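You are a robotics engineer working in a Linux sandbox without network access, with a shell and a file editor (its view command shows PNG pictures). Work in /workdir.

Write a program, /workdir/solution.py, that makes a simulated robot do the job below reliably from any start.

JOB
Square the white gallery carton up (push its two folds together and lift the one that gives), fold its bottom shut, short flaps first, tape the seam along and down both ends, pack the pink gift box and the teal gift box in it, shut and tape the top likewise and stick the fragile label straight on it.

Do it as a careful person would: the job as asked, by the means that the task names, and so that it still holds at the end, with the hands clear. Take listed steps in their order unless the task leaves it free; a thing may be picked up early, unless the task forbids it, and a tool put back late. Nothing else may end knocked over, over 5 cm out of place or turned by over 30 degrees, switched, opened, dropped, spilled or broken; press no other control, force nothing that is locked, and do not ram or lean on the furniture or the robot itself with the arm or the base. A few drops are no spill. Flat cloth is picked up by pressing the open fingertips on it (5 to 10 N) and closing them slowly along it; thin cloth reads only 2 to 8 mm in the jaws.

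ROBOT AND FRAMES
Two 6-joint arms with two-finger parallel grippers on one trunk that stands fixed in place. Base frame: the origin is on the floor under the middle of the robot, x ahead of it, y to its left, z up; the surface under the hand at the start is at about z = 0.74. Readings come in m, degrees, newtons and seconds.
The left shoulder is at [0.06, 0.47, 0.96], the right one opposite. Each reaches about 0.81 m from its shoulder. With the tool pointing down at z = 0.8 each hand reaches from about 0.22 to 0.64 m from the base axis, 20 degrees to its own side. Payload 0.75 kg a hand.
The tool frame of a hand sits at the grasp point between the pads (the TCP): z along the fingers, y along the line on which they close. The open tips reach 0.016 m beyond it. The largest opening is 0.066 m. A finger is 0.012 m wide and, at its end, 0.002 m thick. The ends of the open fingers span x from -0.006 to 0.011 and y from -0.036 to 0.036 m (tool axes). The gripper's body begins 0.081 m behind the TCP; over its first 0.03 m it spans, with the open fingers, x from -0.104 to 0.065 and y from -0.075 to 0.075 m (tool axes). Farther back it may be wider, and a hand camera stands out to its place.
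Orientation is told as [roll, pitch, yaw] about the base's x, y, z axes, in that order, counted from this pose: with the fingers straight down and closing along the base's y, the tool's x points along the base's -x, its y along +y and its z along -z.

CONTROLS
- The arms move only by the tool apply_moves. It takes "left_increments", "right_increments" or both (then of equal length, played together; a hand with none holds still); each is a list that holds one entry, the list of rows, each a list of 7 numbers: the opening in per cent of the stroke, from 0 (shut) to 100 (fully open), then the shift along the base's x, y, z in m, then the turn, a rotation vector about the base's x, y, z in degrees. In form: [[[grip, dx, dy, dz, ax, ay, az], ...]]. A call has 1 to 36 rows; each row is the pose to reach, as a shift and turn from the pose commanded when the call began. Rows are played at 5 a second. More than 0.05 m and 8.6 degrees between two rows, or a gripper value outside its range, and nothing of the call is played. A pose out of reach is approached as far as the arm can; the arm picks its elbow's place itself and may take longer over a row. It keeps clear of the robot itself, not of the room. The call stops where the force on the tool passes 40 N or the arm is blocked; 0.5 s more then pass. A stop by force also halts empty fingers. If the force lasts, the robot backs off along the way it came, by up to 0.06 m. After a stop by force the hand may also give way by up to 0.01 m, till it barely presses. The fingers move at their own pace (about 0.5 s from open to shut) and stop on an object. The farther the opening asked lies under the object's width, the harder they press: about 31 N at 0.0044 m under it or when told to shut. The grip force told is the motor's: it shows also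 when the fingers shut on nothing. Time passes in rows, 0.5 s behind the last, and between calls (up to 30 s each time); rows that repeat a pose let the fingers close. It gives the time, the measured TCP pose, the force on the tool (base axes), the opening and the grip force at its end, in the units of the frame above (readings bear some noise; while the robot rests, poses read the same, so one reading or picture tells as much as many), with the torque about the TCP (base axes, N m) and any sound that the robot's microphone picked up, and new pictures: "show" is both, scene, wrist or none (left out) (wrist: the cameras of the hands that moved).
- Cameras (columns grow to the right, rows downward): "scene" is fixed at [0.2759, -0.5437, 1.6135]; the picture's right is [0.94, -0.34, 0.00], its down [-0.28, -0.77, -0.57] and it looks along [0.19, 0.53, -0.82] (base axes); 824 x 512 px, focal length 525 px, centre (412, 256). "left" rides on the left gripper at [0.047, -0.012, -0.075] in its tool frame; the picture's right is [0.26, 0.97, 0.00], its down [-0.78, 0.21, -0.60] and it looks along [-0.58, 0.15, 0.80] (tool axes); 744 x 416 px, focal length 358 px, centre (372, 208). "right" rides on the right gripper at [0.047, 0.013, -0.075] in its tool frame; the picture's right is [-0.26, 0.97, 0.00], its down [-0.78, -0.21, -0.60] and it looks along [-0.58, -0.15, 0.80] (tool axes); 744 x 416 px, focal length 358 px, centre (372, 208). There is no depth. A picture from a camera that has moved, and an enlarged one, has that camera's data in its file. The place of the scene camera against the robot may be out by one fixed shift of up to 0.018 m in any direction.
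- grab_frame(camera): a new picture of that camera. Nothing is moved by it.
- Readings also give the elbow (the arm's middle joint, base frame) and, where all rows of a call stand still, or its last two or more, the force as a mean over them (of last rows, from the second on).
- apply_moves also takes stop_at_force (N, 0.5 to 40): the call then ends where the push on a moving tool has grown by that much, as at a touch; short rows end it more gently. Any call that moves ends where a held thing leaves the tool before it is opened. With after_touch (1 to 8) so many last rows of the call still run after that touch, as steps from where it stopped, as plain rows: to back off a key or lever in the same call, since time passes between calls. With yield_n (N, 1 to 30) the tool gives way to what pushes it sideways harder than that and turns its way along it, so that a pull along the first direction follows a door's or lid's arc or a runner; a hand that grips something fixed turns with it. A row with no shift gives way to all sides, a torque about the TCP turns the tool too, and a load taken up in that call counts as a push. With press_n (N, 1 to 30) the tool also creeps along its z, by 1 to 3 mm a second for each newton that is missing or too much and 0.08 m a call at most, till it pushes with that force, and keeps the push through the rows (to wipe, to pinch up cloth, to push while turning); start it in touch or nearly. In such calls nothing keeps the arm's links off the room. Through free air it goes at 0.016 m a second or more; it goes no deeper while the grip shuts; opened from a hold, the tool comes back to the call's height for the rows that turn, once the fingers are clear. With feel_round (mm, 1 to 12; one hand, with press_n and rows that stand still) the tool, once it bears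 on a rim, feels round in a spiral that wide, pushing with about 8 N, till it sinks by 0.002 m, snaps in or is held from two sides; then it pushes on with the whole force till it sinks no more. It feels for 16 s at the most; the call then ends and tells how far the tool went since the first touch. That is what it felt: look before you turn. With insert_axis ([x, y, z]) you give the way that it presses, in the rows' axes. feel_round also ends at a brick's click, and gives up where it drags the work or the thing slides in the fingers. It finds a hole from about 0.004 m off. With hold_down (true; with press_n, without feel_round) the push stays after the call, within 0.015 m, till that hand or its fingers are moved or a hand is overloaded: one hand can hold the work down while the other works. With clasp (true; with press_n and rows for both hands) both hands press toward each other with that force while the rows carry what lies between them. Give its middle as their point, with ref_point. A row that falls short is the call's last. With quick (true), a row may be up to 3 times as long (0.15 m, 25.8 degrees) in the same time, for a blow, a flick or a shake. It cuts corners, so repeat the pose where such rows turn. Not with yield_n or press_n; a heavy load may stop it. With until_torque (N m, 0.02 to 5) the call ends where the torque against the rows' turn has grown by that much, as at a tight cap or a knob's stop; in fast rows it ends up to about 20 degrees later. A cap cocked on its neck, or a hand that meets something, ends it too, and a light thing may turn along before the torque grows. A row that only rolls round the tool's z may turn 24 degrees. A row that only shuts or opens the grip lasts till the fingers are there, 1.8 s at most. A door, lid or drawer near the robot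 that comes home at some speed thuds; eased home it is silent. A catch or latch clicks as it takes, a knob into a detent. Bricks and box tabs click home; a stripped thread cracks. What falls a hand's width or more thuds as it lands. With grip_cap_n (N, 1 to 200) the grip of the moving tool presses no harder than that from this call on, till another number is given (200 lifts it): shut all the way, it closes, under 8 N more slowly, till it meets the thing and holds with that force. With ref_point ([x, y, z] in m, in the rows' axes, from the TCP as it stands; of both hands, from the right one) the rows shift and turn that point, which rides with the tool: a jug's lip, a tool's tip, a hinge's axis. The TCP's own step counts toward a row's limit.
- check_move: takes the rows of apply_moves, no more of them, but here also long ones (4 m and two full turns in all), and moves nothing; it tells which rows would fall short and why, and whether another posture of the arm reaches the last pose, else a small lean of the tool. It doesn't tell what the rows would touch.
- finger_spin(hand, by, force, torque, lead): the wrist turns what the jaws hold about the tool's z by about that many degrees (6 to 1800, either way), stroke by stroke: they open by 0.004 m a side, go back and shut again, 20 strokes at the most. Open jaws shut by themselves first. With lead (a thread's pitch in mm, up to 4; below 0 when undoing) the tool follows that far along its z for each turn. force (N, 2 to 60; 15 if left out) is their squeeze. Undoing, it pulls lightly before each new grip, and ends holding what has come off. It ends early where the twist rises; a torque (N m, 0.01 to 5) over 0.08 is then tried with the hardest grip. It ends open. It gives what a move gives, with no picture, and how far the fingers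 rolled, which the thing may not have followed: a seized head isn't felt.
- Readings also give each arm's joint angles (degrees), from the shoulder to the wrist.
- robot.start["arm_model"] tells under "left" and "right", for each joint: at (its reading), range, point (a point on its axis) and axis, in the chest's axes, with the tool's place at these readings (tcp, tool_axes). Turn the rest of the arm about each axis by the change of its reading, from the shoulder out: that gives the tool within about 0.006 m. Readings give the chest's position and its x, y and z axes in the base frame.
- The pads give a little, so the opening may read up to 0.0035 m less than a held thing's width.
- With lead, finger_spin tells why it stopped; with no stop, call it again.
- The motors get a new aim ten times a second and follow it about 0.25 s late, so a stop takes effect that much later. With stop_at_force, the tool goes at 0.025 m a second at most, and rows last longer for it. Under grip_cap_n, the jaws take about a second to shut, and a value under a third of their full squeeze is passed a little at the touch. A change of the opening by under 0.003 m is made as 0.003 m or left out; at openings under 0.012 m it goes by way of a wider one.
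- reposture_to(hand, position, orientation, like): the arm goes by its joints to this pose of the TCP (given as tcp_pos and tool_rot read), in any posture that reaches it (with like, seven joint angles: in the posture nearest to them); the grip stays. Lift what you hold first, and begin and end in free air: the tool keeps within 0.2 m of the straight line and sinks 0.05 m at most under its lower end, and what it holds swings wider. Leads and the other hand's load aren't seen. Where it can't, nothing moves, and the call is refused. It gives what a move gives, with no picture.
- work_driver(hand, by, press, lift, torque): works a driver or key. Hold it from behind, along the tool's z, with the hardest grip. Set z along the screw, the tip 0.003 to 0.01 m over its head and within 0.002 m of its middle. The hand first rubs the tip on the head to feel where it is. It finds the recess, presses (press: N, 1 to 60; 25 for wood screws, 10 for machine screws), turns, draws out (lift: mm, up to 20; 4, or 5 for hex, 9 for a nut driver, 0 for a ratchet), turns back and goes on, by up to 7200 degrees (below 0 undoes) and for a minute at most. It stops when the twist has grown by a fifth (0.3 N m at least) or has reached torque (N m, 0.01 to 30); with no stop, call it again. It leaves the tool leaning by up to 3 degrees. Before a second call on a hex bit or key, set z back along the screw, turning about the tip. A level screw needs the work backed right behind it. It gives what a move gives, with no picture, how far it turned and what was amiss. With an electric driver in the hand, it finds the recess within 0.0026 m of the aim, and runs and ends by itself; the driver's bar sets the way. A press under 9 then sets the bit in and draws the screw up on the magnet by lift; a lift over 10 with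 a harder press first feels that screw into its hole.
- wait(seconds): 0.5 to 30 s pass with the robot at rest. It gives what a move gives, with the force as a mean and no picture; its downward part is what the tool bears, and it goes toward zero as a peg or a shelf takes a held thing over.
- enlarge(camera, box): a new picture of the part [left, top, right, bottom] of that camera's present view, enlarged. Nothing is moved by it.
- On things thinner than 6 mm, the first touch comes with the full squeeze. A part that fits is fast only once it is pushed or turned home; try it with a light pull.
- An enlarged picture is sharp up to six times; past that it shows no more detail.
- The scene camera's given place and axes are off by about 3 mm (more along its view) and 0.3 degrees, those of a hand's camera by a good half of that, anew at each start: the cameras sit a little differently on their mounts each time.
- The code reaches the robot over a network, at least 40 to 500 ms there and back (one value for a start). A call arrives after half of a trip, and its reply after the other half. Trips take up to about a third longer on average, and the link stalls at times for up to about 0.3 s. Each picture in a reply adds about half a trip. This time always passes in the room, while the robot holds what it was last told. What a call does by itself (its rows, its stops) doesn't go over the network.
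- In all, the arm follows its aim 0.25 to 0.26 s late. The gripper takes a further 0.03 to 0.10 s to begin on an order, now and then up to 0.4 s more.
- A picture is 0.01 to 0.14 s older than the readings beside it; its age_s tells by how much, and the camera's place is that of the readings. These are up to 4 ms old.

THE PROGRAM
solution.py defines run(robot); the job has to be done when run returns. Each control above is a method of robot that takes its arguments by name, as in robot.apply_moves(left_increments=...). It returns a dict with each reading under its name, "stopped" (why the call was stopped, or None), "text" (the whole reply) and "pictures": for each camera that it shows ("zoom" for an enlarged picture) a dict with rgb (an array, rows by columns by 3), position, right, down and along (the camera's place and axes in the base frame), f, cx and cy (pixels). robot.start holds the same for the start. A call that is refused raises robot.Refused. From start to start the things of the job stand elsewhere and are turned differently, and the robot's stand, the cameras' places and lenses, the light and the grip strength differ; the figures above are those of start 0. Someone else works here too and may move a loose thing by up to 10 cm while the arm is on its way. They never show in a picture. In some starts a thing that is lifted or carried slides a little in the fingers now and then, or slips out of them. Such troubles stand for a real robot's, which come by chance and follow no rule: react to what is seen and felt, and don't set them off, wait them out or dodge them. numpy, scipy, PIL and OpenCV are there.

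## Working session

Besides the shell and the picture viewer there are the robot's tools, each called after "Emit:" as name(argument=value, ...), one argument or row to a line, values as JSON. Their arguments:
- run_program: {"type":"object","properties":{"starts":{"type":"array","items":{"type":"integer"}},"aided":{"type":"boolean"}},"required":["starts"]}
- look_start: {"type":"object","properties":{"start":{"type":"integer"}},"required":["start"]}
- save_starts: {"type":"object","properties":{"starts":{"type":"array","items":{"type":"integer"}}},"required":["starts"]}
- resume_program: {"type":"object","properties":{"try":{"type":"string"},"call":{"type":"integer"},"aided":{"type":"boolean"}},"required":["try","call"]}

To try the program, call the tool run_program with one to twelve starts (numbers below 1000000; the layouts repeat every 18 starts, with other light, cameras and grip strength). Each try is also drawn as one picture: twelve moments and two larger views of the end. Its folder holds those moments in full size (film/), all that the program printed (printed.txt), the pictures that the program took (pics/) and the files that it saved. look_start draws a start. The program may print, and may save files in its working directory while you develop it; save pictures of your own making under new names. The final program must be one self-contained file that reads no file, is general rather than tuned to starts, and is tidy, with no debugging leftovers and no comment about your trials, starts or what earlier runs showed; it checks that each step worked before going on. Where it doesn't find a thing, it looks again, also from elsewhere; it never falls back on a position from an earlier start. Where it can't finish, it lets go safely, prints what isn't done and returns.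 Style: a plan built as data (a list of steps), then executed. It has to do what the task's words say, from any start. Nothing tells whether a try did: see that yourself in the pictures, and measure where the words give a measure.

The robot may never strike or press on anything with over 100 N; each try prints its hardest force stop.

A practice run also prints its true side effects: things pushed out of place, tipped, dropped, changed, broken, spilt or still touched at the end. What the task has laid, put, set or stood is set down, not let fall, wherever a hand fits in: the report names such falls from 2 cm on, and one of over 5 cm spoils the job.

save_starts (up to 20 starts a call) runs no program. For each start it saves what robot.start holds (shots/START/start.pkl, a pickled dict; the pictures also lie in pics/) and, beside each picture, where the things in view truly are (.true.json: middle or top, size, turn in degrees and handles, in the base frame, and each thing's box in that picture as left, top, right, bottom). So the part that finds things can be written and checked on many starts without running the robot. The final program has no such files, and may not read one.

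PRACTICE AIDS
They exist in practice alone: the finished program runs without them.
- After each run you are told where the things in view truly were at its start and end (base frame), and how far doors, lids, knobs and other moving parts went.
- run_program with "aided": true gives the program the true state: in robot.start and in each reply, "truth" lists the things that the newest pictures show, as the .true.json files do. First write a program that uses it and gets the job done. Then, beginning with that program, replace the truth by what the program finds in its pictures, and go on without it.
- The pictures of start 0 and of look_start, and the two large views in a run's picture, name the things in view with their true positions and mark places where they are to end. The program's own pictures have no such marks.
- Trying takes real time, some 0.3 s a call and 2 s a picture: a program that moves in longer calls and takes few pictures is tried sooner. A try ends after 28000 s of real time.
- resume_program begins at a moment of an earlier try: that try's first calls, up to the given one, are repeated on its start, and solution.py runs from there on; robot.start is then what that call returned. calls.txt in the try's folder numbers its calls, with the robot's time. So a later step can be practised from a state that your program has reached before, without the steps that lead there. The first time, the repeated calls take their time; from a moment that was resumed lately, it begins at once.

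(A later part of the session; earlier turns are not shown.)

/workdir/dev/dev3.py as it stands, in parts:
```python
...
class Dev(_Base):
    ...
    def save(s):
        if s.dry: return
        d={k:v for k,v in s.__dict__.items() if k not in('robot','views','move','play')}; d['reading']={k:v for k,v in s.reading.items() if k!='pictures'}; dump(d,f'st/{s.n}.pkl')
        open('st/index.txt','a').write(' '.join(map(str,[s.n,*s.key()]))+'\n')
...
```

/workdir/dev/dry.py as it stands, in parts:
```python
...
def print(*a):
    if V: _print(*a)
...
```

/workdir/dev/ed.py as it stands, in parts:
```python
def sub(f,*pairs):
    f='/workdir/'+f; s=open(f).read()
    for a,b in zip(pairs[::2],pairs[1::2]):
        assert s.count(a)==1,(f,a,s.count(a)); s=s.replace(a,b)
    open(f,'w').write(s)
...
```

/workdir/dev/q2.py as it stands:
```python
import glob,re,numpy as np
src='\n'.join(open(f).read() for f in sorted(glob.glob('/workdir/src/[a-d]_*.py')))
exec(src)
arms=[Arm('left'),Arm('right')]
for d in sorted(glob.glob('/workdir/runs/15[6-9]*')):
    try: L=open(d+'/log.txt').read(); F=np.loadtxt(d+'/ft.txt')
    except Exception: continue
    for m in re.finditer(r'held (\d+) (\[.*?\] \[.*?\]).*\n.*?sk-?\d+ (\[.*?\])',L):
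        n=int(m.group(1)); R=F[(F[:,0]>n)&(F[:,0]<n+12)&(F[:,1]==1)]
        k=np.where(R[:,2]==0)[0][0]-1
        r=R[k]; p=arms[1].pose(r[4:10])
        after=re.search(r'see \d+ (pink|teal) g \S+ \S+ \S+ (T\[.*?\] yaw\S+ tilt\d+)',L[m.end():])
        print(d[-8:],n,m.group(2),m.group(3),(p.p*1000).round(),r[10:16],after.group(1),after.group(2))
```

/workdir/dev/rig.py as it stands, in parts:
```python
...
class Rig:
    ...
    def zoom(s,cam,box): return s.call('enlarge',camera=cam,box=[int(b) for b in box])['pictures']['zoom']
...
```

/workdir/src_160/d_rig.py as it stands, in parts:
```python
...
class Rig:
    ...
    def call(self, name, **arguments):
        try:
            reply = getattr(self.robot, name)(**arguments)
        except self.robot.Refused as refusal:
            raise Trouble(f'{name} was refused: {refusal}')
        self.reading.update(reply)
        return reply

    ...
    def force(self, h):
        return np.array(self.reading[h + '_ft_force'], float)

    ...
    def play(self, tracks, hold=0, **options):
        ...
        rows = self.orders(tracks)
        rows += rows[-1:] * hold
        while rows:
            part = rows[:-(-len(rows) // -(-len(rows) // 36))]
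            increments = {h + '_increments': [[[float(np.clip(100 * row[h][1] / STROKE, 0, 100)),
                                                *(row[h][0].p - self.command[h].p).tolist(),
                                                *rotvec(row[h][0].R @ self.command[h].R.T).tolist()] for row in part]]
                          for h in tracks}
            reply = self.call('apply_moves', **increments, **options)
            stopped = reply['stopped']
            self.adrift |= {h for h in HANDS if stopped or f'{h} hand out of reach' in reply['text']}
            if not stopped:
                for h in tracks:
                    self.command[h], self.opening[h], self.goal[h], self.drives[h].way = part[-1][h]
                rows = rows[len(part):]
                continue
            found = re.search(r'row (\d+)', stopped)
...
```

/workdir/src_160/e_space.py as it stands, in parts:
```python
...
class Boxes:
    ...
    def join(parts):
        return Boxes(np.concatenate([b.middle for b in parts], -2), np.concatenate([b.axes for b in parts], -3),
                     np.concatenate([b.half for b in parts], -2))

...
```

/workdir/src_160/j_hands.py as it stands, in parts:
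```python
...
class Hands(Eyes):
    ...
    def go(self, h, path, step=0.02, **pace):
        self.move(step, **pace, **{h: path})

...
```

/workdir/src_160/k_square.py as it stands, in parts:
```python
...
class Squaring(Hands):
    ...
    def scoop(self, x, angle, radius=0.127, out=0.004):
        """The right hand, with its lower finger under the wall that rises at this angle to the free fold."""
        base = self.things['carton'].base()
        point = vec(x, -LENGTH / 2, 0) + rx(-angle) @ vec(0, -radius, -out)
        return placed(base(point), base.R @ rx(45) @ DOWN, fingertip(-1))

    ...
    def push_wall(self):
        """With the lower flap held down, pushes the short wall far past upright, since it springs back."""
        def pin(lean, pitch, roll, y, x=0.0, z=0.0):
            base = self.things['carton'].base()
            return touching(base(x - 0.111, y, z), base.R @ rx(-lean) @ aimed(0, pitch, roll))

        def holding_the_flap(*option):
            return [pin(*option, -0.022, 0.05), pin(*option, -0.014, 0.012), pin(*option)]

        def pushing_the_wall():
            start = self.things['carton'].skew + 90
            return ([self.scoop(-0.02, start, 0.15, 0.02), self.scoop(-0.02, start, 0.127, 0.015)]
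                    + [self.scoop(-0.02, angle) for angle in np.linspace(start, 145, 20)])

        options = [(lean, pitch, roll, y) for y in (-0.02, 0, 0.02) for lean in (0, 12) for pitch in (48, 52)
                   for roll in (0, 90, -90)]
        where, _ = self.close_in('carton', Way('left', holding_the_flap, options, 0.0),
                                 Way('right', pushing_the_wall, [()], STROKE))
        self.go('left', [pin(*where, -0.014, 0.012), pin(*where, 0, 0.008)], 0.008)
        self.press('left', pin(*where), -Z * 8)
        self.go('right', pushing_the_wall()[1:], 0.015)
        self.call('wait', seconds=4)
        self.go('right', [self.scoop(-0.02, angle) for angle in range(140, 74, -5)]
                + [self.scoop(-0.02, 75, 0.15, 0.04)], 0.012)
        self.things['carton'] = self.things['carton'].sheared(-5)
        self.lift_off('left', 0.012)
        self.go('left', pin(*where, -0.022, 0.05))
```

```bash
cd /workdir && sed -n '118,175p' runs/161_start141/calls.txt | tr '\n' ';' | sed 's/apply_moves/am/g; s/ s / /g'; echo; cat runs/161_start145/printed.txt; cat src/n_tape.py
```

```text
118 253.5 am;119 254.3 am;120 255.0 am;121 255.8 am;122 257.6 am;123 258.9 am;124 260.3 am;125 261.0 am;126 261.8 am;127 262.6 am;128 267.9 am;129 273.7 am;130 274.9 am;131 276.0 am;132 280.6 am;133 283.5 am;134 285.5 am;135 285.6 enlarge;136 290.2 am;137 294.3 am;138 295.2 am;139 295.2 enlarge;140 295.4 grab_frame;141 295.4 grab_frame;142 296.7 am;143 297.4 am;144 298.2 am;145 298.9 am;146 301.0 am;147 303.0 am;148 308.4 am;149 309.2 reposture_to;150 312.1 am;151 314.9 am;152 315.7 reposture_to;153 319.9 am;154 322.0 am;155 322.0 enlarge;156 328.6 enlarge;157 330.3 am;158 335.3 am;159 336.1 am;160 336.1 enlarge;161 336.2 grab_frame;162 337.4 am;163 339.4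 am;164 341.0 am;165 345.9 am;166 350.7 am;167 352.0 am;168 353.4 am;169 354.9 am;170 358.4 am;171 360.4 am;172 360.5 enlarge;173 361.0 enlarge;174 364.0 am;175 364.8 am;
tape the top: stopped in row 20 (right hand): the held thing left the tool; the commanded pose is now the measured one
The carton is packed, taped and labelled.


# ------------------------------------------------------------------- taping

GUN_GRIP = vec(-0.042, -0.017, 0)
GUN_TAIL, GUN_NOSE = vec(-0.136, -0.017, 0), vec(0.155, -0.017, 0)    # held by its tail, the gun swings freely
GUN_SLANTS = [(lean, pitch) for lean in (0, 7, -7) for pitch in (35, 44, 27, 19, 10)]    # of the hand that takes it
GUN_SUNK = Frame(GUN_GRIP, aimed(0, 54, 180))    # lifted, the gun sinks till its handle meets the hand
GUN_PLAY = 0.005, 0.001, 0.005, 1, 5, 3    # how far it may shift and turn in the fingers
GUN_TWISTED = 0.0243    # the opening of the fingers
TWIST_BY_OPENING = (0.0001, 0.0004, 0.002), (0, 3, 7)    # as the gun twists, it forces the fingers apart
TRAILING = 18    # with this lean the roller follows the hand like a caster
GUN_PARKED = -0.54    # no farther left than this, it is clear of the carton's way
OVER_END, OVER_TOP = LENGTH / 2 + CARD + ROLLER_RADIUS, LID + ROLLER_RADIUS    # the roller's axis, in touch


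class Taping(Folding):
    """Runs a strip up the far end wall, along the seam and down the near end wall."""

    def __init__(self, robot):
        super().__init__(robot)
        self.gun_home = None
        self.strips = {'bottom': 0, 'top': 0}    # each further strip is pressed on harder

    def take_gun(self):
        def taking_the_gun(lean, pitch):
            grip = self.things['gun'].frame @ Frame(GUN_GRIP, rx(lean) @ aimed(0, pitch, 180))
            return [backed(grip, 0.07), grip, grip + Z * 0.06, grip + Z * 0.15]

        if 'gun' not in self.things:
            return
        way = Way('right', taking_the_gun, GUN_SLANTS, STROKE)
        try:
            option, = self.close_in('gun', way)
        except NoPosture:
            self.right_gun()
            option, = self.close_in('gun', way)
        path = taking_the_gun(*option)
        self.gun_home = self.gun_home or self.things['gun'].frame
        self.things['gun'].tumbled = False
        self.go('right', path[1], 0.015)
        self.settle('right')
        self.take('right', 'gun', (0.016, 0.025), 16)
        self.go('right', path[2:], 0.012)
        self.go('right', 0.0, hold=2, options={'grip_cap_n': FULL_GRIP})
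        self.hold('right', 'gun', self.held['right'].thing, GUN_SUNK)

    def right_gun(self):
        """Takes a gun that lies badly by the end of its handle, lets it hang from there, and lays it down anew."""
        def raising(gun, roll, low, high):
            """The hand, while it raises the lying gun onto its nose and off the table."""
            nose, axis = gun(GUN_NOSE) * vec(1, 1, 0) + Z * TABLE_TOP, np.cross(Z, gun.R[:, 0])
            arc = [Frame(nose + spin(axis * 84 * t) @ (gun(GUN_TAIL) - nose),
                         aimed(heading(gun.R[:, 1]) - 90, low + (high - low) * t, roll)) for t in np.linspace(0, 1, 8)]
            return [backed(arc[0], 0.07), *arc, arc[-1] + Z * 0.03]

        def place(turn):
            return Frame(vec(0.46, GUN_PARKED, self.things['gun'].frame.p[2]), rz(turn))

        def righting_the_gun(turn, roll, low, high, way):
            gun = self.things['gun'].frame
            up, down = raising(gun, roll, low, high), raising(place(turn), roll, 0, 45)
            start, spot = heading(gun.R[:, 1]) - 90, vec(0.42, GUN_PARKED, down[-1].p[2])
            turning = [Frame(spot, aimed(yaw, 0, roll))
                       for yaw in start + np.linspace(0, (turn - start) % 360 - way, 7)]
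            return up + turning + down[::-1]

        option, = self.close_in('gun', Way('right', righting_the_gun, list(itertools.product(
            (0, 25), (0, 180), (0, 20, -20, 40, -40), (0, 25, -25, 50, -50), (0, 360))), STROKE))
        path, goal = righting_the_gun(*option), place(option[0])
        self.go('right', path[1], 0.015)
        self.settle('right')
        self.take('right', 'gun', (0.014, 0.025), 16)
        self.go('right', path[2:-2], 0.012)
        self.go('right', path[-2] + Z * 0.002, 0.008, hold=2)
        self.release('right', STROKE, goal)
        self.go('right', path[-1])

    def see_gun(self):
        _, gun, grip = self.held['right']
        self.hold('right', 'gun', gun, grip + Y * (GUN_GRIP[1] - grip.p[1]))
        return self.see_held('right', GUN_PLAY, ('scene', 'left'), (0, -10, 10, -20))

    def lay_gun(self, place):
        """The nose touches down first, and the handle turns level in the fingers."""
        def laying_the_gun(lean, pitch):
            grip = place @ Frame(self.held['right'].grip.p * vec(1, 1, 0), rx(lean) @ aimed(0, pitch, 180))
            return [grip + Z * 0.15, grip + Z * 0.06, grip + Z * 0.002, backed(grip, 0.07)]

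        path = laying_the_gun(*self.approach('right', laying_the_gun, GUN_SLANTS, None, ('table',)))
        self.go('right', path[1:3], 0.008, hold=2, options={'grip_cap_n': 16})
        self.release('right', STROKE, place)
        self.go('right', path[3])

    def gun_is_home(self):
        return self.see('gun').frame.near(self.gun_home, 0.025, 12)

    def return_gun(self):
        self.take_gun()
        self.lay_gun(self.gun_home)

    def tape_shown(self, view, pieces):
        """Which of these short pieces of a strip show in the view.
        A glossy one is pale, but still browner than the bare card on either side."""
        points = np.array([piece(grid((-0.003, 0.003), (-0.015, 0.015), 0.006)) for piece in pieces])
        beside = np.array([[piece(0, y, 0) for y in (-0.04, 0.04)] for piece in pieces])
        warmth, bare = (view.tint(view.project(where))[..., 1] for where in (points, beside))
        brown = warmth > np.minimum(0.27, bare.max(1, keepdims=True) + 0.1)
        facing = np.array([unit(view.frame.p - piece.p) @ piece.R[:, 2] > 0.35 for piece in pieces])
        return facing & ((brown & view.shows(points.reshape(-1, 3)).reshape(brown.shape)).mean(1) > 0.7)

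    def is_taped(self):
        """Each piece of the strip has to show in some view."""
        if not self.strips[self.end]:
            return False
        frame = self.see('carton').level()
        seam = [frame @ Frame(vec(x, 0, LID)) for x in np.linspace(-0.094, 0.094, 12)]
        pieces = seam + [frame @ Frame(vec(way * (LENGTH / 2 + CARD), 0, z), ry(90 * way))
                         for way in (-1, 1) for z in (0.008, 0.025, 0.041)]
        middles = np.array([piece.p for piece in pieces])
        self.clear_view(middles)
        taped = self.tape_shown(self.picture('scene', 'carton', middles), pieces)
        if taped[:len(seam)].sum() < 4 and self.least_fold(LONG) < 75:
            return False
        for h, way in (('right', -1), ('left', 1)):
            view = self.look(h, 'carton', frame(0.08 * way, 0, 0.04), 0.24, frame.R @ unit(Z + X * way), 20)
            self.rest(h)
            taped |= self.tape_shown(view, pieces)
        return taped.all()

    def tape(self):
        def hold(roll, pitch, height=0.0):
            frame = self.things['carton'].frame
            return placed(frame(0.066, 0, LID + height), frame.R @ aimed(180, pitch, roll), TIP)

        def holding_the_flaps(*option):
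            return [hold(*option, height) for height in (0.075, 0.03, 0)]

        if 'right' not in self.held and not self.is_at(FOLDING_PLACE, 0.022, 3.5):
            with contextlib.suppress(NoPosture):
                self.carry(FOLDING_PLACE, sliding=True)
                self.withdraw('right')
        self.take_gun()
        where, = self.close_in('carton', Way('left', holding_the_flaps, [
            (roll, pitch) for pitch in (45, 55) for roll in (0, 180)], STROKE))
        self.go('left', [hold(*where, 0.04), hold(*where, 0.015)], 0.005)
        self.press('left', hold(*where), -Z * 14)
        if abs(self.things['carton'].frame.local(self.pose('left')(TIP))[2] - LID) > 0.008:
            raise Trouble('the long flaps are not held down')
        self.expect_flaps({side: 90 for side in LONG})
        self.glance('carton', 'left')
        self.strips[self.end] += 1
        for leg in (self.tape_far_wall, self.tape_seam, self.tape_near_wall):
            try:
                leg(min(1.4, 0.8 + 0.2 * self.strips[self.end]))
            except Slipped:
                raise
            except Trouble:
                with contextlib.suppress(Trouble):
                    self.come_off(0.015, OVER_TOP + 0.015)
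                raise
        self.lift_off('left', 0.06)
        self.rest('left')
        home = self.gun_home
        self.lay_gun(home + Y * min(0, GUN_PARKED - home.p[1]) if self.end == 'bottom' else home)

    def nose(self, x, z, lean, twist=0, force=Z * 0):
        """The hand that has the gun's roller at this place of the carton, pushing with this force.
        The gun leans toward the near end; under load it twists in the fingers."""
        frame, grip = self.things['carton'].level(), self.held['right'].grip
        gun = placed(vec(x, 0, z), ry(lean) @ np.column_stack([-Z, -X, Y]), GUN_ROLLER)
        hand = frame @ gun @ grip.turned(rz(-twist), grip.p)
        return self.pressing('right', hand, frame.R @ force, grip.local(GUN_ROLLER)) if force.any() else hand

    def roller(self, twist=0):
        """Where the roller is, in the carton's frame."""
        grip = self.held['right'].grip
        in_hand = grip.turned(rz(-twist), grip.p).local(GUN_ROLLER)
        return self.things['carton'].level().local(self.pose('right')(in_hand))

    def wall_felt(self, way, unloaded):
        """How far out and how high the roller is while it presses on the far wall (way -1) or the near one (1).
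        Unloaded is the opening of the fingers before it did."""
        x, _, z = self.roller(-way * np.interp(self.width('right') - unloaded, *TWIST_BY_OPENING))
        return way * x, z

    def roll(self, *frames):
        """Moves the gun in short pieces; the fingers are forced open if it catches."""
        for frame in frames:
            self.go('right', frame, 0.004, turn=3)
            if self.width('right') > GUN_TWISTED:
                raise Trouble('the gun has caught on the carton')

    def roll_to(self, x, z, lean, twist, force):
        """Rolls to a place under load, and makes up what the arm misses it by along the face."""
        aim = place = vec(x, 0, z)
        for _ in range(3):
            self.roll(self.nose(aim[0], aim[2], lean, twist, force))
            miss = (place - self.roller(twist)) * np.abs(np.cross(unit(force), Y))
            if np.abs(miss).max() < 0.004:
                return
            aim = aim + np.clip(0.8 * miss, -0.01, 0.01)

    def hover(self, *place):
        """Brings the roller exactly to a place in the air."""
        self.see_gun()
        self.roll(self.nose(*place))
        self.settle('right')

    def come_off(self, outward, height):
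        """Takes the roller from where it truly is out from a wall, and up to this height.
        At the far wall the gun leans less as it rises, which eases the stretched arm."""
        (x, y, z), pose, frame = self.roller(), self.pose('right'), self.things['carton'].level()
        outward *= np.sign(x) * (abs(x) > LENGTH / 2 and z < OVER_TOP)
        self.go('right', [pose.turned(spin(frame.R[:, 1] * turn * (outward < 0)), frame(x, y, z))
                          + frame.R @ vec(outward, 0, up) for turn, up in ((4, 0.004), (16, max(0.01, height - z)))],
                0.008)

    def steepest(self, path, leans):
        """The first of these leans at which the right hand follows the path with ease."""
        ranking = self.choose('right', path, [(lean,) for lean in leans], None, ('carton', 'left'), free_start=False)
        return max((lean for score, (lean,), _ in ranking if score > min(0.4, 0.9 * ranking[0][0])), key=abs)

    def tape_far_wall(self, push):
        def starting_the_strip(lean):
            return [self.nose(-OVER_END - 0.025, 0.025, lean), self.nose(-OVER_END - 0.006, -0.002, lean),
                    self.nose(-OVER_END, 0.05, lean, 3), self.nose(-0.1, OVER_TOP, 0), self.nose(0, OVER_TOP, TRAILING)]

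        lean = self.steepest(starting_the_strip, range(-58, -36, 3))
        self.approach('right', starting_the_strip, [(lean,)], None, ('carton', 'left'))
        if not self.see_gun():
            raise Trouble('the gun was not seen in the hand')
        self.hover(-OVER_END - 0.006, 0, lean)
        unloaded, force = self.width('right'), X * 7 * push
        self.roll_to(-OVER_END, 0.002, lean, 2.5, force)
        wall = np.clip(self.wall_felt(-1, unloaded)[0] + 0.002, OVER_END - 0.008, OVER_END)
        for z in (0.002, 0.023, 0.04):
            self.roll_to(-wall, z, lean, 2.5, force)
        self.come_off(0.005, OVER_TOP + 0.008)
        self.roll(self.nose(-OVER_END, OVER_TOP + 0.014, -25), self.nose(-0.095, OVER_TOP + 0.016, TRAILING))

    def tape_seam(self, push):
        """Halfway, the tape holds the flaps, and the left hand makes way."""
        def along(*xs):
            self.roll(*[self.nose(x, top, TRAILING, 0, force) for x in xs])

        self.hover(-0.086, OVER_TOP + 0.006, TRAILING)
        self.roll(self.nose(-0.086, OVER_TOP - 0.008, TRAILING))
        top, force = np.clip(self.roller()[2], OVER_TOP - 0.008, OVER_TOP + 0.004), -Z * 10 * push
        self.roll_to(-0.092, top, TRAILING, 0.5, force)
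        if self.roller()[2] < top - 0.008:
            raise Trouble('the gun has run off the carton')
        along(-0.07, -0.038, -0.005)
        self.go('left', [self.pose('left') + self.things['carton'].level().R @ vec(x, 0, z)
                         for x, z in ((0, 0.005), (0.02, 0.025))], 0.01)
        self.rest('left')
        along(0.03, 0.065)
        self.roll_to(0.095, top, TRAILING, 0.5, force)
        self.roll(self.nose(0.098, top + 0.01, 35))

    def steady_carton(self, lean):
        """The left hand presses on the carton beside the tape, clear of the gun's way down the near wall.
        Its fingers stand on edge; their thin ends would dig into the card."""
        frame = self.things['carton'].level()

        def steadying_the_carton(x, y, yaw, pitch, roll):
            steady = placed(frame(x, y, LID), frame.R @ aimed(yaw, pitch, roll), TIP)
            return [steady + Z * 0.03, steady]

        way = [self.nose(OVER_END, z, angle) for z, angle in ((0.05, lean), (0, lean), (0, 35))]
        rows = self.arms['right'].follow([self.aim('right')] + way, self.goal['right'])
        with self.keeping_clear([self.own_boxes('right', q) for q in rows]):
            _, steady = steadying_the_carton(*self.approach('left', steadying_the_carton, list(itertools.product(
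                (0.05, 0.025, 0), (-0.045, -0.052), (130, 120, 140), (50, 60), (180, 0))), 0.0))
        self.go('left', steady + Z * 0.008, 0.01)
        self.press('left', steady, -Z * 14)

    def tape_near_wall(self, push):
        """The roller sets in as high as it holds without climbing the corner.
        At the end the gun tips back onto its blade."""
        def ending_the_strip(lean):
            return [self.nose(OVER_END + 0.008, z, lean) for z in (OVER_TOP + 0.008, 0)]

        lean, force = self.steepest(ending_the_strip, range(75, 50, -3)), -X * 8 * push
        self.roll(self.nose(0.105, OVER_TOP + 0.008, lean), self.nose(OVER_END + 0.008, OVER_TOP, lean))
        self.steady_carton(lean)
        self.hover(OVER_END + 0.006, 0.05, lean)
        unloaded = self.width('right')
        for top in (0.044, 0.037, 0.03, 0.023):
            self.roll(self.nose(OVER_END + 0.006, top, lean), self.nose(OVER_END - 0.003, top, lean),
                      self.nose(OVER_END, top, lean, -1.5, force))
            out, up = self.wall_felt(1, unloaded)
            if out - up > OVER_END - OVER_TOP + 0.0045:
                break
            self.roll(self.nose(OVER_END - 0.015, OVER_TOP, lean), self.nose(OVER_END + 0.008, OVER_TOP, lean))
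        wall = np.clip(out + 0.002, OVER_END - 0.008, OVER_END)
        for z in (top - 0.005, top - 0.02, top - 0.038):
            self.roll_to(wall, z, lean, -2, force)
        self.roll(*[self.nose(wall, z, angle, 0, -X * 2) for angle in (lean, 35)])
        self.go('right', [self.nose(OVER_END + 0.03, z, 30), self.nose(OVER_END + 0.03, 0.12, 20)], 0.01)
```

```bash
cd /workdir && python3 - <<'E'
from PIL import Image, ImageDraw
import glob,json
W=Image.new('RGB',(5*320,4*220),'white')
for i,s in enumerate(range(138,148)):
    f=sorted(glob.glob(f'/workdir/runs/161_start{s}/pics/*zoom.png'))[-1]
    im=Image.open(f).convert('RGB'); im.thumbnail((320,220)); W.paste(im,((i%5)*320,(i//5)*440))
    f=sorted(glob.glob(f'/workdir/runs/161_start{s}/film/*'))[-1]
    im=Image.open(f).convert('RGB').crop((120,60,520,335)).resize((320,220)); W.paste(im,((i%5)*320,(i//5)*440+220))
    ImageDraw.Draw(W).text(((i%5)*320+3,(i//5)*440+3),str(s),fill='yellow')
W.save('/tmp/ends.png')
E
```

```text
(no output)
```

View /tmp/ends.png

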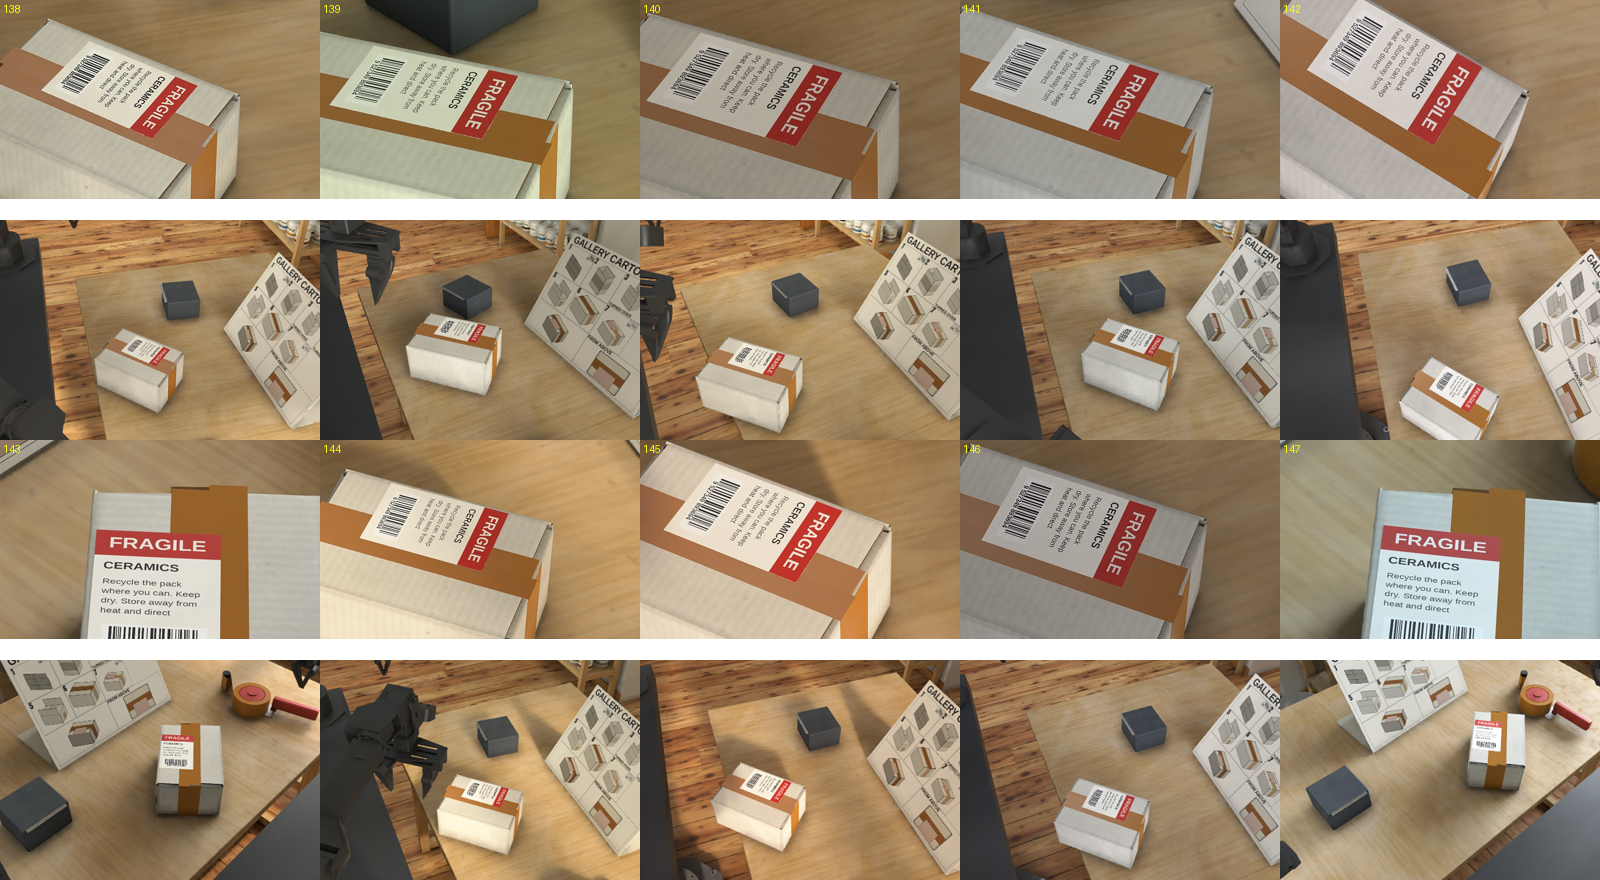

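View /workdir/runs/161_start145/film.png

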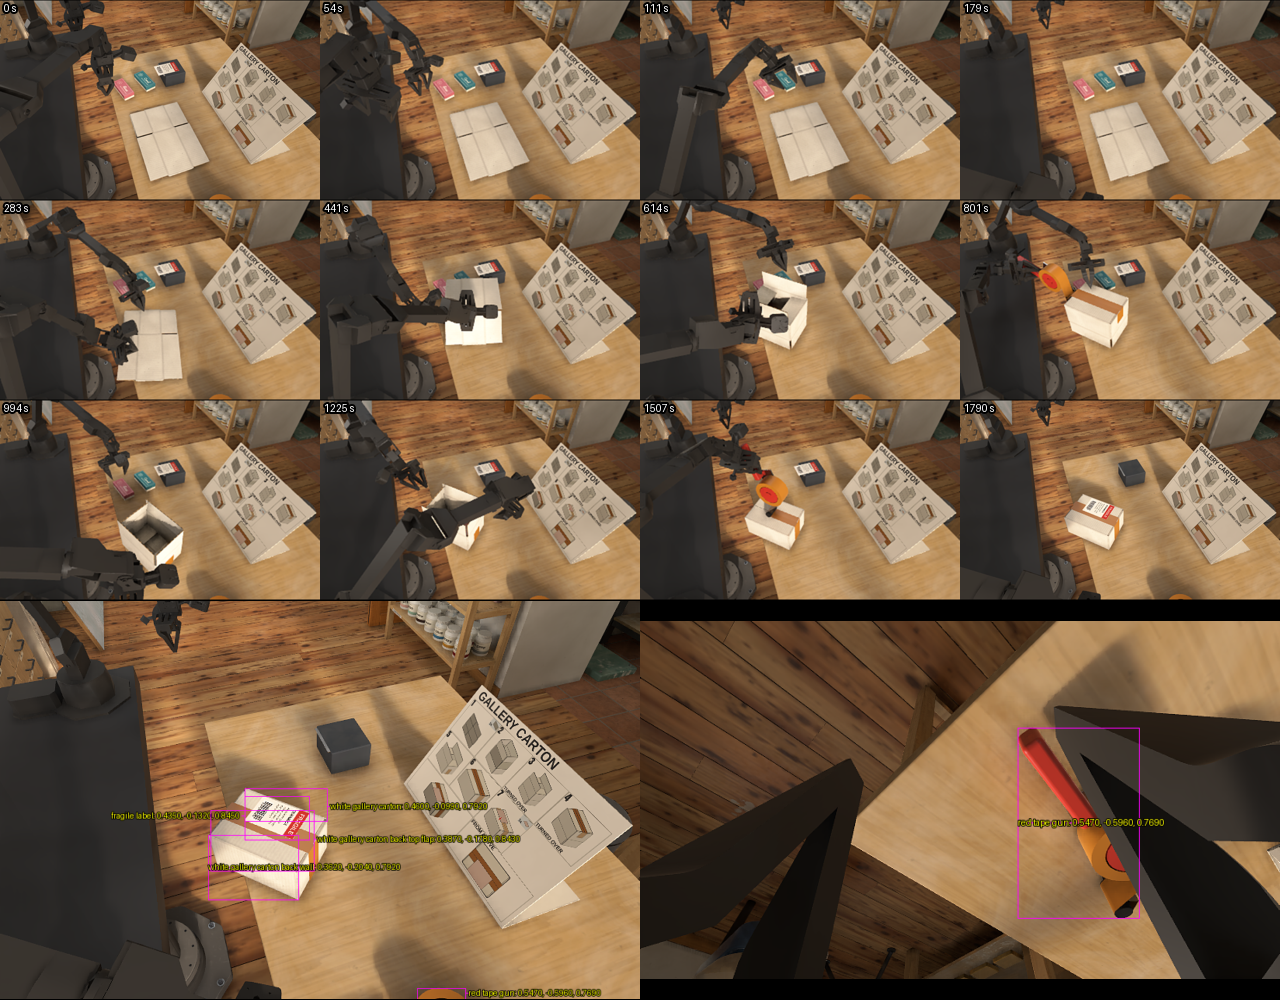

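```bash
cd /workdir && cat > /tmp/e.py <<'E'
exec(open('dev/ed.py').read())
sub('src/k_square.py',"""        self.go('right', pushing_the_wall()[1:], 0.015)
        self.call('wait', seconds=4)
        self.go('right', [self.scoop(-0.02, angle) for angle in range(140, 74, -5)]
""","""        self.go('right', pushing_the_wall()[1:-1], 0.015)
        for farthest in range(133, 146, 3):
            self.go('right', self.scoop(-0.02, farthest), 0.004)
            if np.linalg.norm(self.force('right')) > 24:    # the creases go no farther
                break
        self.call('wait', seconds=4)
        self.go('right', [self.scoop(-0.02, angle) for angle in np.linspace(farthest - 5, 75, 14)]
""","""for angle in np.linspace(start, 145, 20)])""","""for angle in (*np.linspace(start, 130, 18), 145)])""")
E
python3 /tmp/e.py; dev/mk dev/plan.py PATIENCE=8 UNTIL=10; cat > dev/q3.py <<'E'
import glob,re,sys,numpy as np
for d in sorted(glob.glob('/workdir/runs/1[4-9]*')):
    if not int(sys.argv[1])<=int(d[14:17])<=int(sys.argv[-1]): continue
    try: L=open(d+'/log.txt').read(); F=np.loadtxt(d+'/ft.txt')
    except Exception: continue
    for m in re.finditer(r'(\d+) r pushing_the_wall.*?== \d .*?@(\d+).*?sk(-?\d+)',L,re.S):
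        R=F[(F[:,0]>int(m.group(1))+5)&(F[:,0]<int(m.group(2))-1)&(F[:,1]==1)]
        print(d[-12:],'sk',m.group(3),' '.join(f"{int(r[0])}{'!' if r[3] else ''}:{np.linalg.norm(r[10:13]):.0f}" for r in R))
E
python3 dev/q3.py 144 160
```

```text
built
144_start128 sk -1 140:20 142:10
144_start129 sk -1 138:22 140:11
144_start130 sk -1 168:25 170:11
144_start131 sk -1 130:8 131:8 132:10 135:23 137:11
144_start132 sk -1 130:12 131:11 134:21 136:11
144_start133 sk -1 131:25 133:12
144_start134 sk -1 128:8 129:9 130:5 133:24 135:12
144_start135 sk -1 182:6 185:26 187:13
144_start136 sk -1 131:9 132:7 133:6 136:23 138:12
144_start137 sk -1 174:8 177:24 179:11
145_start130 sk -0 138:8 141:13 142:27 144:11
146_start137 sk -1 152:24 154:10
147_start135 sk -1 183:12 184:12 188:21 190:12
148_start133 sk -1 128:25 130:12
149_start130 sk -1 139:8 140:4 141:9 144:25 146:12
150_start137 sk -1 144:6 146:4 149:24 151:11
151_start135 sk -1 185:27 187:12
152_start133 sk -1 126:8 131:24 133:12
153_start130 sk -1 137:5 141:26 143:11
154_start137 sk -1 179:9 180:9 183:25 185:11
155_start129 sk -1 138:25 140:13
158_start130 sk -1 142:8 143:8 147:25 149:12
159_start137 sk -1 147:10 148:7 149:9 152:24 154:11
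160_start135 sk -1 186:7 187:8 190:28 192:12
```

Emit:
run_program(
  starts=[141,147],
  aided=true,
)

```text
start 141: the program ran to its end; ended at 975 s after 507 calls; force stops 0; side effects: none; picture: runs/162_start141/film.png
truly, at the start (base frame, m): white gallery carton middle [0.42, -0.12, 0.742], turned -90.0 degrees; pink gift box middle [0.311, 0.145, 0.757], turned -89.0 degrees; white gallery carton inside top [0.375, -0.12, 0.813], turned -90.0 degrees; teal gift box middle [0.435, 0.158, 0.757], turned -94.0 degrees; fragile label middle [0.536, 0.142, 0.815], turned -86.0 degrees; white gallery carton left wall middle [0.42, -0.09, 0.748], turned to 2.0 degrees (shut 90.0, open 0.0); white gallery carton left bottom flap middle [0.338, -0.09, 0.748], turned to 0.0 degrees (shut 90.0, open 0.0); white gallery carton front bottom flap middle [0.334, -0.12, 0.742], turned to 0.0 degrees (shut 90.0, open 0.0); white gallery carton back wall middle [0.42, -0.26, 0.751], turned to 178.0 degrees (shut 90.0, open 0.0); white gallery carton back bottom flap middle [0.334, -0.26, 0.751], turned to 0.0 degrees (shut 90.0, open 0.0); white gallery carton left top flap middle [0.502, -0.09, 0.748], turned to 0.0 degrees (shut 90.0, open 0.0); white gallery carton front top flap middle [0.506, -0.12, 0.742], turned to 0.0 degrees (shut 90.0, open 0.0); white gallery carton right wall middle [0.42, -0.29, 0.744], turned to 2.0 degrees (shut 90.0, open 0.0); white gallery carton right bottom flap middle [0.338, -0.29, 0.744], turned to -0.0 degrees (shut 90.0, open 0.0); white gallery carton back top flap middle [0.506, -0.26, 0.751], turned to 0.0 degrees (shut 90.0, open 0.0); label feeder middle [0.562, 0.144, 0.777], turned -86.0 degrees
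truly, at the end (base frame, m): white gallery carton middle [0.512, -0.245, 0.792], turned -64.0 degrees; pink gift box middle [0.466, -0.327, 0.766], turned -153.0 degrees; teal gift box middle [0.436, -0.268, 0.765], turned 27.0 degrees; fragile label middle [0.536, 0.142, 0.815], turned -86.0 degrees; white gallery carton back top flap middle [0.384, -0.31, 0.879], turned to -0.6 degrees (shut 90.0, open 0.0); white gallery carton right top flap middle [0.492, -0.369, 0.875], turned to -0.0 degrees (shut 90.0, open 0.0); white gallery carton back wall middle [0.384, -0.31, 0.792], turned to 91.3 degrees (shut 90.0, open 0.0); white gallery carton right wall middle [0.492, -0.369, 0.792], turned to 88.7 degrees (shut 90.0, open 0.0); white gallery carton left top flap middle [0.408, -0.194, 0.874], turned to 14.9 degrees (shut 90.0, open 0.0); white gallery carton back bottom flap middle [0.416, -0.294, 0.742], turned to 90.4 degrees (shut 90.0, open 0.0); white gallery carton front top flap middle [0.511, -0.245, 0.879], turned to 1.3 degrees (shut 90.0, open 0.0); red tape gun middle [0.443, -0.56, 0.769], turned -23.0 degrees; white gallery carton left wall middle [0.404, -0.186, 0.792], turned to 88.7 degrees (shut 90.0, open 0.0); white gallery carton left bottom flap middle [0.42, -0.218, 0.747], turned to 91.9 degrees (shut 90.0, open 0.0); white gallery carton front bottom flap middle [0.48, -0.26, 0.742], turned to 90.5 degrees (shut 90.0, open 0.0); label feeder middle [0.562, 0.144, 0.777], turned -86.0 degrees
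truly, parts that move: white gallery carton left wall turns from 90 (shut) to 0 (open) degrees: 2 at the start, 2 to 135 on the way, 88.7 at the end; white gallery carton left bottom flap turns from 90 (shut) to 0 (open) degrees: 0 at the start, 0 to 160.5 on the way, 91.9 at the end; white gallery carton front bottom flap turns from 90 (shut) to 0 (open) degrees: 0 at the start, -0.1 to 90.8 on the way, 90.5 at the end; white gallery carton back wall turns from 90 (shut) to 0 (open) degrees: 178 at the start, 45 to 178 on the way, 91.3 at the end; white gallery carton back bottom flap turns from 90 (shut) to 0 (open) degrees: 0 at the start, -0.7 to 90.6 on the way, 90.4 at the end; white gallery carton left top flap turns from 90 (shut) to 0 (open) degrees: 0 at the start, 0 to 35.6 on the way, 14.9 at the end; white gallery carton front top flap turns from 90 (shut) to 0 (open) degrees: 0 at the start, -2.1 to 2.6 on the way, 1.3 at the end; white gallery carton right wall turns from 90 (shut) to 0 (open) degrees: 2 at the start, 2 to 135 on the way, 88.7 at the end

start 147: the program ran to its end; ended at 1038 s after 521 calls; force stops 0; side effects: none; picture: runs/162_start147/film.png
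truly, at the start (base frame, m): white gallery carton middle [0.42, -0.02, 0.742], turned -90.0 degrees; pink gift box middle [0.307, 0.255, 0.757], turned -101.0 degrees; white gallery carton inside top [0.375, -0.02, 0.813], turned -90.0 degrees; teal gift box middle [0.438, 0.261, 0.757], turned -112.0 degrees; fragile label middle [0.54, 0.263, 0.815], turned -86.0 degrees; label feeder middle [0.566, 0.265, 0.777], turned -86.0 degrees; white gallery carton left bottom flap middle [0.338, 0.01, 0.748], turned to 0.0 degrees (shut 90.0, open 0.0); white gallery carton front bottom flap middle [0.334, -0.02, 0.742], turned to 0.0 degrees (shut 90.0, open 0.0); white gallery carton back bottom flap middle [0.334, -0.16, 0.751], turned to 0.0 degrees (shut 90.0, open 0.0); white gallery carton left wall middle [0.42, 0.01, 0.748], turned to 2.0 degrees (shut 90.0, open 0.0); white gallery carton back wall middle [0.42, -0.16, 0.751], turned to 178.0 degrees (shut 90.0, open 0.0); white gallery carton left top flap middle [0.502, 0.01, 0.748], turned to 0.0 degrees (shut 90.0, open 0.0); white gallery carton front top flap middle [0.506, -0.02, 0.742], turned to 0.0 degrees (shut 90.0, open 0.0); white gallery carton back top flap middle [0.506, -0.16, 0.751], turned to 0.0 degrees (shut 90.0, open 0.0)
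truly, at the end (base frame, m): white gallery carton middle [0.504, -0.234, 0.792], turned -65.0 degrees; pink gift box middle [0.458, -0.304, 0.765], turned 25.0 degrees; teal gift box middle [0.428, -0.244, 0.764], turned 26.0 degrees; fragile label middle [0.54, 0.263, 0.815], turned -86.0 degrees; white gallery carton back top flap middle [0.375, -0.297, 0.879], turned to 0.3 degrees (shut 90.0, open 0.0); white gallery carton right top flap middle [0.483, -0.358, 0.875], turned to -0.0 degrees (shut 90.0, open 0.0); white gallery carton back wall middle [0.375, -0.297, 0.792], turned to 91.2 degrees (shut 90.0, open 0.0); white gallery carton right wall middle [0.483, -0.358, 0.792], turned to 88.8 degrees (shut 90.0, open 0.0); white gallery carton left top flap middle [0.399, -0.18, 0.874], turned to 12.3 degrees (shut 90.0, open 0.0); red tape gun middle [0.468, -0.536, 0.769], turned 1.0 degrees; white gallery carton back bottom flap middle [0.407, -0.282, 0.742], turned to 90.4 degrees (shut 90.0, open 0.0); white gallery carton front top flap middle [0.503, -0.234, 0.879], turned to 1.1 degrees (shut 90.0, open 0.0); white gallery carton left wall middle [0.396, -0.173, 0.792], turned to 88.8 degrees (shut 90.0, open 0.0); label feeder middle [0.566, 0.265, 0.777], turned -86.0 degrees
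truly, parts that move: white gallery carton left bottom flap turns from 90 (shut) to 0 (open) degrees: 0 at the start, 0 to 155.4 on the way, 90.6 at the end; white gallery carton front bottom flap turns from 90 (shut) to 0 (open) degrees: 0 at the start, -0.7 to 90.6 on the way, 90.5 at the end; white gallery carton back bottom flap turns from 90 (shut) to 0 (open) degrees: 0 at the start, -0.6 to 90.7 on the way, 90.4 at the end; white gallery carton left wall turns from 90 (shut) to 0 (open) degrees: 2 at the start, 2 to 135 on the way, 88.8 at the end; white gallery carton back wall turns from 90 (shut) to 0 (open) degrees: 178 at the start, 45 to 178 on the way, 91.2 at the end; white gallery carton left top flap turns from 90 (shut) to 0 (open) degrees: 0 at the start, 0 to 33.5 on the way, 12.3 at the end; white gallery carton front top flap turns from 90 (shut) to 0 (open) degrees: 0 at the start, -2.1 to 2.6 on the way, 1.1 at the end; white gallery carton back top flap turns from 90 (shut) to 0 (open) degrees: 0 at the start, -2 to 4.9 on the way, 0.3 at the end
```

```bash
cd /workdir && python3 dev/q3.py 162 162; sed -i "s#runs/15\[6-9\]\*#runs/162*#" dev/q2.py; python3 dev/q2.py; dev/sum 162 | cut -c1-200; grep -h "feeder" runs/162_start147/log.txt | cut -c1-120
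```

```text
162_start141 sk 1 146:8 147:8 148:12 151:12 152:13 153:13 154:20 155:24 156:26 158:13
162_start147 sk 1 131:12 132:13 133:15 134:19 135:21 136:24 138:13
start141 436 [6 1 4] [-0.7 -3.1  0.3] [15,0,0,1] [ 487. -284.  807.] [ 2.7   1.2   4.5  -0.17  0.15 -0.15] pink T[ 464 -321  767] yaw-153.0 tilt3
start141 491 [-2 -1  4] [0.7 2.9 0.9] [15,0,0,1] [ 469. -249.  803.] [ 1.    1.3   6.6  -0.18  0.27  0.1 ] teal T[ 436 -268  765] yaw27.0 tilt7
start147 414 [0 0 0] [0. 0. 0.] [12,0,0,1] [ 484. -289.  803.] [ 2.    1.8   5.   -0.23  0.17 -0.18] pink T[415 -40 757] yaw124.0 tilt0
start147 450 [0 1 2] [ 2.4  0.7 -1. ] [12,0,0,1] [ 483. -286.  804.] [ 2.2   0.7   4.1  -0.2   0.2  -0.15] pink T[ 458 -303  765] yaw25.0 tilt1
start147 505 [ 2 -1  3] [-2.5 -0.7 -0.7] [12,0,0,1] [ 468. -243.  807.] [1.5  1.2  3.8  0.03 0.28 0.19] teal T[ 428 -244  764] yaw26.0 tilt7
#### 162_start141 0@1,63 1@63,74 2@74,98,136,162 3@163,179 4@180,194,214 5@218,242 6@243,333 7@344,376,395 8@396,416,445 9@451,471,501
  search 71 pink g T[311 145 757] yaw-89.0 tilt0 d[-11   2   0] dyaw-0.1
  search 72 teal g T[435 158 757] yaw-94.0 tilt0 d[-10   3   0] dyaw0.2
  search 73 feeder T[536 142 815] yaw-86.0 tilt0 d[-13   3   0] dyaw-0.1
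  see 76 carton 1v b1.00 s0.09 T[ 420 -190  746] psi90 up0.00 sk-88 [0,0,0,0] [0,0,0,0] | d[-10   3  -1] r[0 0 0] sk-1 [0,0,0,0] [0,0,0,0]
  see 86 carton 3v b1.00 s0.05 T[ 420 -190  746] psi90 up0.00 sk-88 [0,0,0,0] [0,0,0,0] | d[-10   3   0] r[0 0 0] sk-0 [0,0,0,0] [0,0,0,0]
  see 100 carton 1v b1.00 s0.10 T[ 451 -174  746] psi73 up0.00 sk-88 [0,0,0,0] [0,0,0,0] | d[-11   3   0] r[0 0 0] sk-0 [0,0,0,0] [0,0,0,0]
  see 106 carton 3v b1.00 s0.04 T[ 451 -174  746] psi73 up0.00 sk-88 [0,0,0,0] [0,0,0,0] | d[-11   3   0] r[0 0 0] sk-0 [0,0,0,0] [0,0,0,-1]
  see 138 carton 1v b1.00 s0.09 T[ 456 -167  772] psi73 up0.00 sk-66 [0,0,1,-1] [0,0,0,0] | d[-10   3   0] r[0 0 0] sk0 [0,0,-1,0] [0,0,0,0]
  see 144 carton 3v b0.94 s0.08 T[ 457 -167  772] psi73 up0.00 sk-66 [0,0,1,-1] [0,0,0,0] | d[-11   2   1] r[0 0 0] sk0 [0,0,-1,0] [0,-1,0,0]
  see 164 carton 1v b0.97 s0.06 T[485 -92 814] psi76 up-0.00 sk1 [0,0,1,-1] [0,0,0,0] | d[-11   2   0] r[0 0 0] sk-0 [0,0,-1,0] [0,-1,0,0]
   ... 36 more
  held 491 [-2 -1  4] [0.7 2.9 0.9] T[ 448 -279  955] yaw26.0 tilt1 d[-5  8 -6] dyaw-1.4 
  see 492 carton 1v b1.00 s0.10 T[ 449 -277  792] psi115 up1.00 sk1 [15,0,0,1] [96,90,93,91] | d[-10   4   1] r[0 0 0] sk0 [1,1,-1,1] [1,0,4,0]
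  see 503 carton 1v b1.00 s0.10 T[ 448 -277  792] psi116 up1.00 sk1 [15,-1,0,1] [92,90,92,90] | d[-10   5   1] r[0 0 0] sk0 [1,-1,-1,1] [5,0,5,0]
finished 975.1
#### 162_start147 0@1,56 1@56,63 2@63,83,120,142 3@142,160 4@160,176,198 5@201,226 6@226,315 7@325,354,371 8@371,392,423,460 9@465,484,515
  see 63 gun 1v b0.88 s0.06 T[ 463 -438  769] yaw0.0 tilt0 d[-10  -4   0] dyaw0.0
  search 63 gun T[ 463 -438  769] yaw0.0 tilt0 d[-10  -4   0] dyaw0.0
  STOP 191 stopped in row 32 (right hand): the held thing left the tool; the commanded pose is now the measured one
  repose refused 250 right [ -2.   5.  88. -94.   8.  -9.]
tape left ############...###
  held 414 [0 0 0] [0. 0. 0.] T[415 -40 757] yaw124.0 tilt0 d[  23 -229  199] dyaw-9.3 UNSEEN
   unsure 429 1v b0.35 s0.55
  see 429 pink g 1v b0.35 s0.55 T[415 -40 757] yaw124.0 tilt0 d[  40 -267    8] dyaw-9.0
   unsure 433 1v b0.00 s1.00
  see 433 pink g 1v b0.00 s1.00 T[415 -40 757] yaw124.0 tilt0 d[  40 -267    8] dyaw-9.0
  held 450 [0 1 2] [ 2.4  0.7 -1. ] T[ 438 -264  956] yaw26.0 tilt1 d[ 1 -7 -4] dyaw-0.1 
  held 505 [ 2 -1  3] [-2.5 -0.7 -0.7] T[ 441 -262  958] yaw26.0 tilt1 d[ 1 -7 -4] dyaw-0.5 
finished 1037.5
  search 66 feeder T[540 263 815] yaw-86.0 tilt0 d[-3 -7  0] dyaw-0.7
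```

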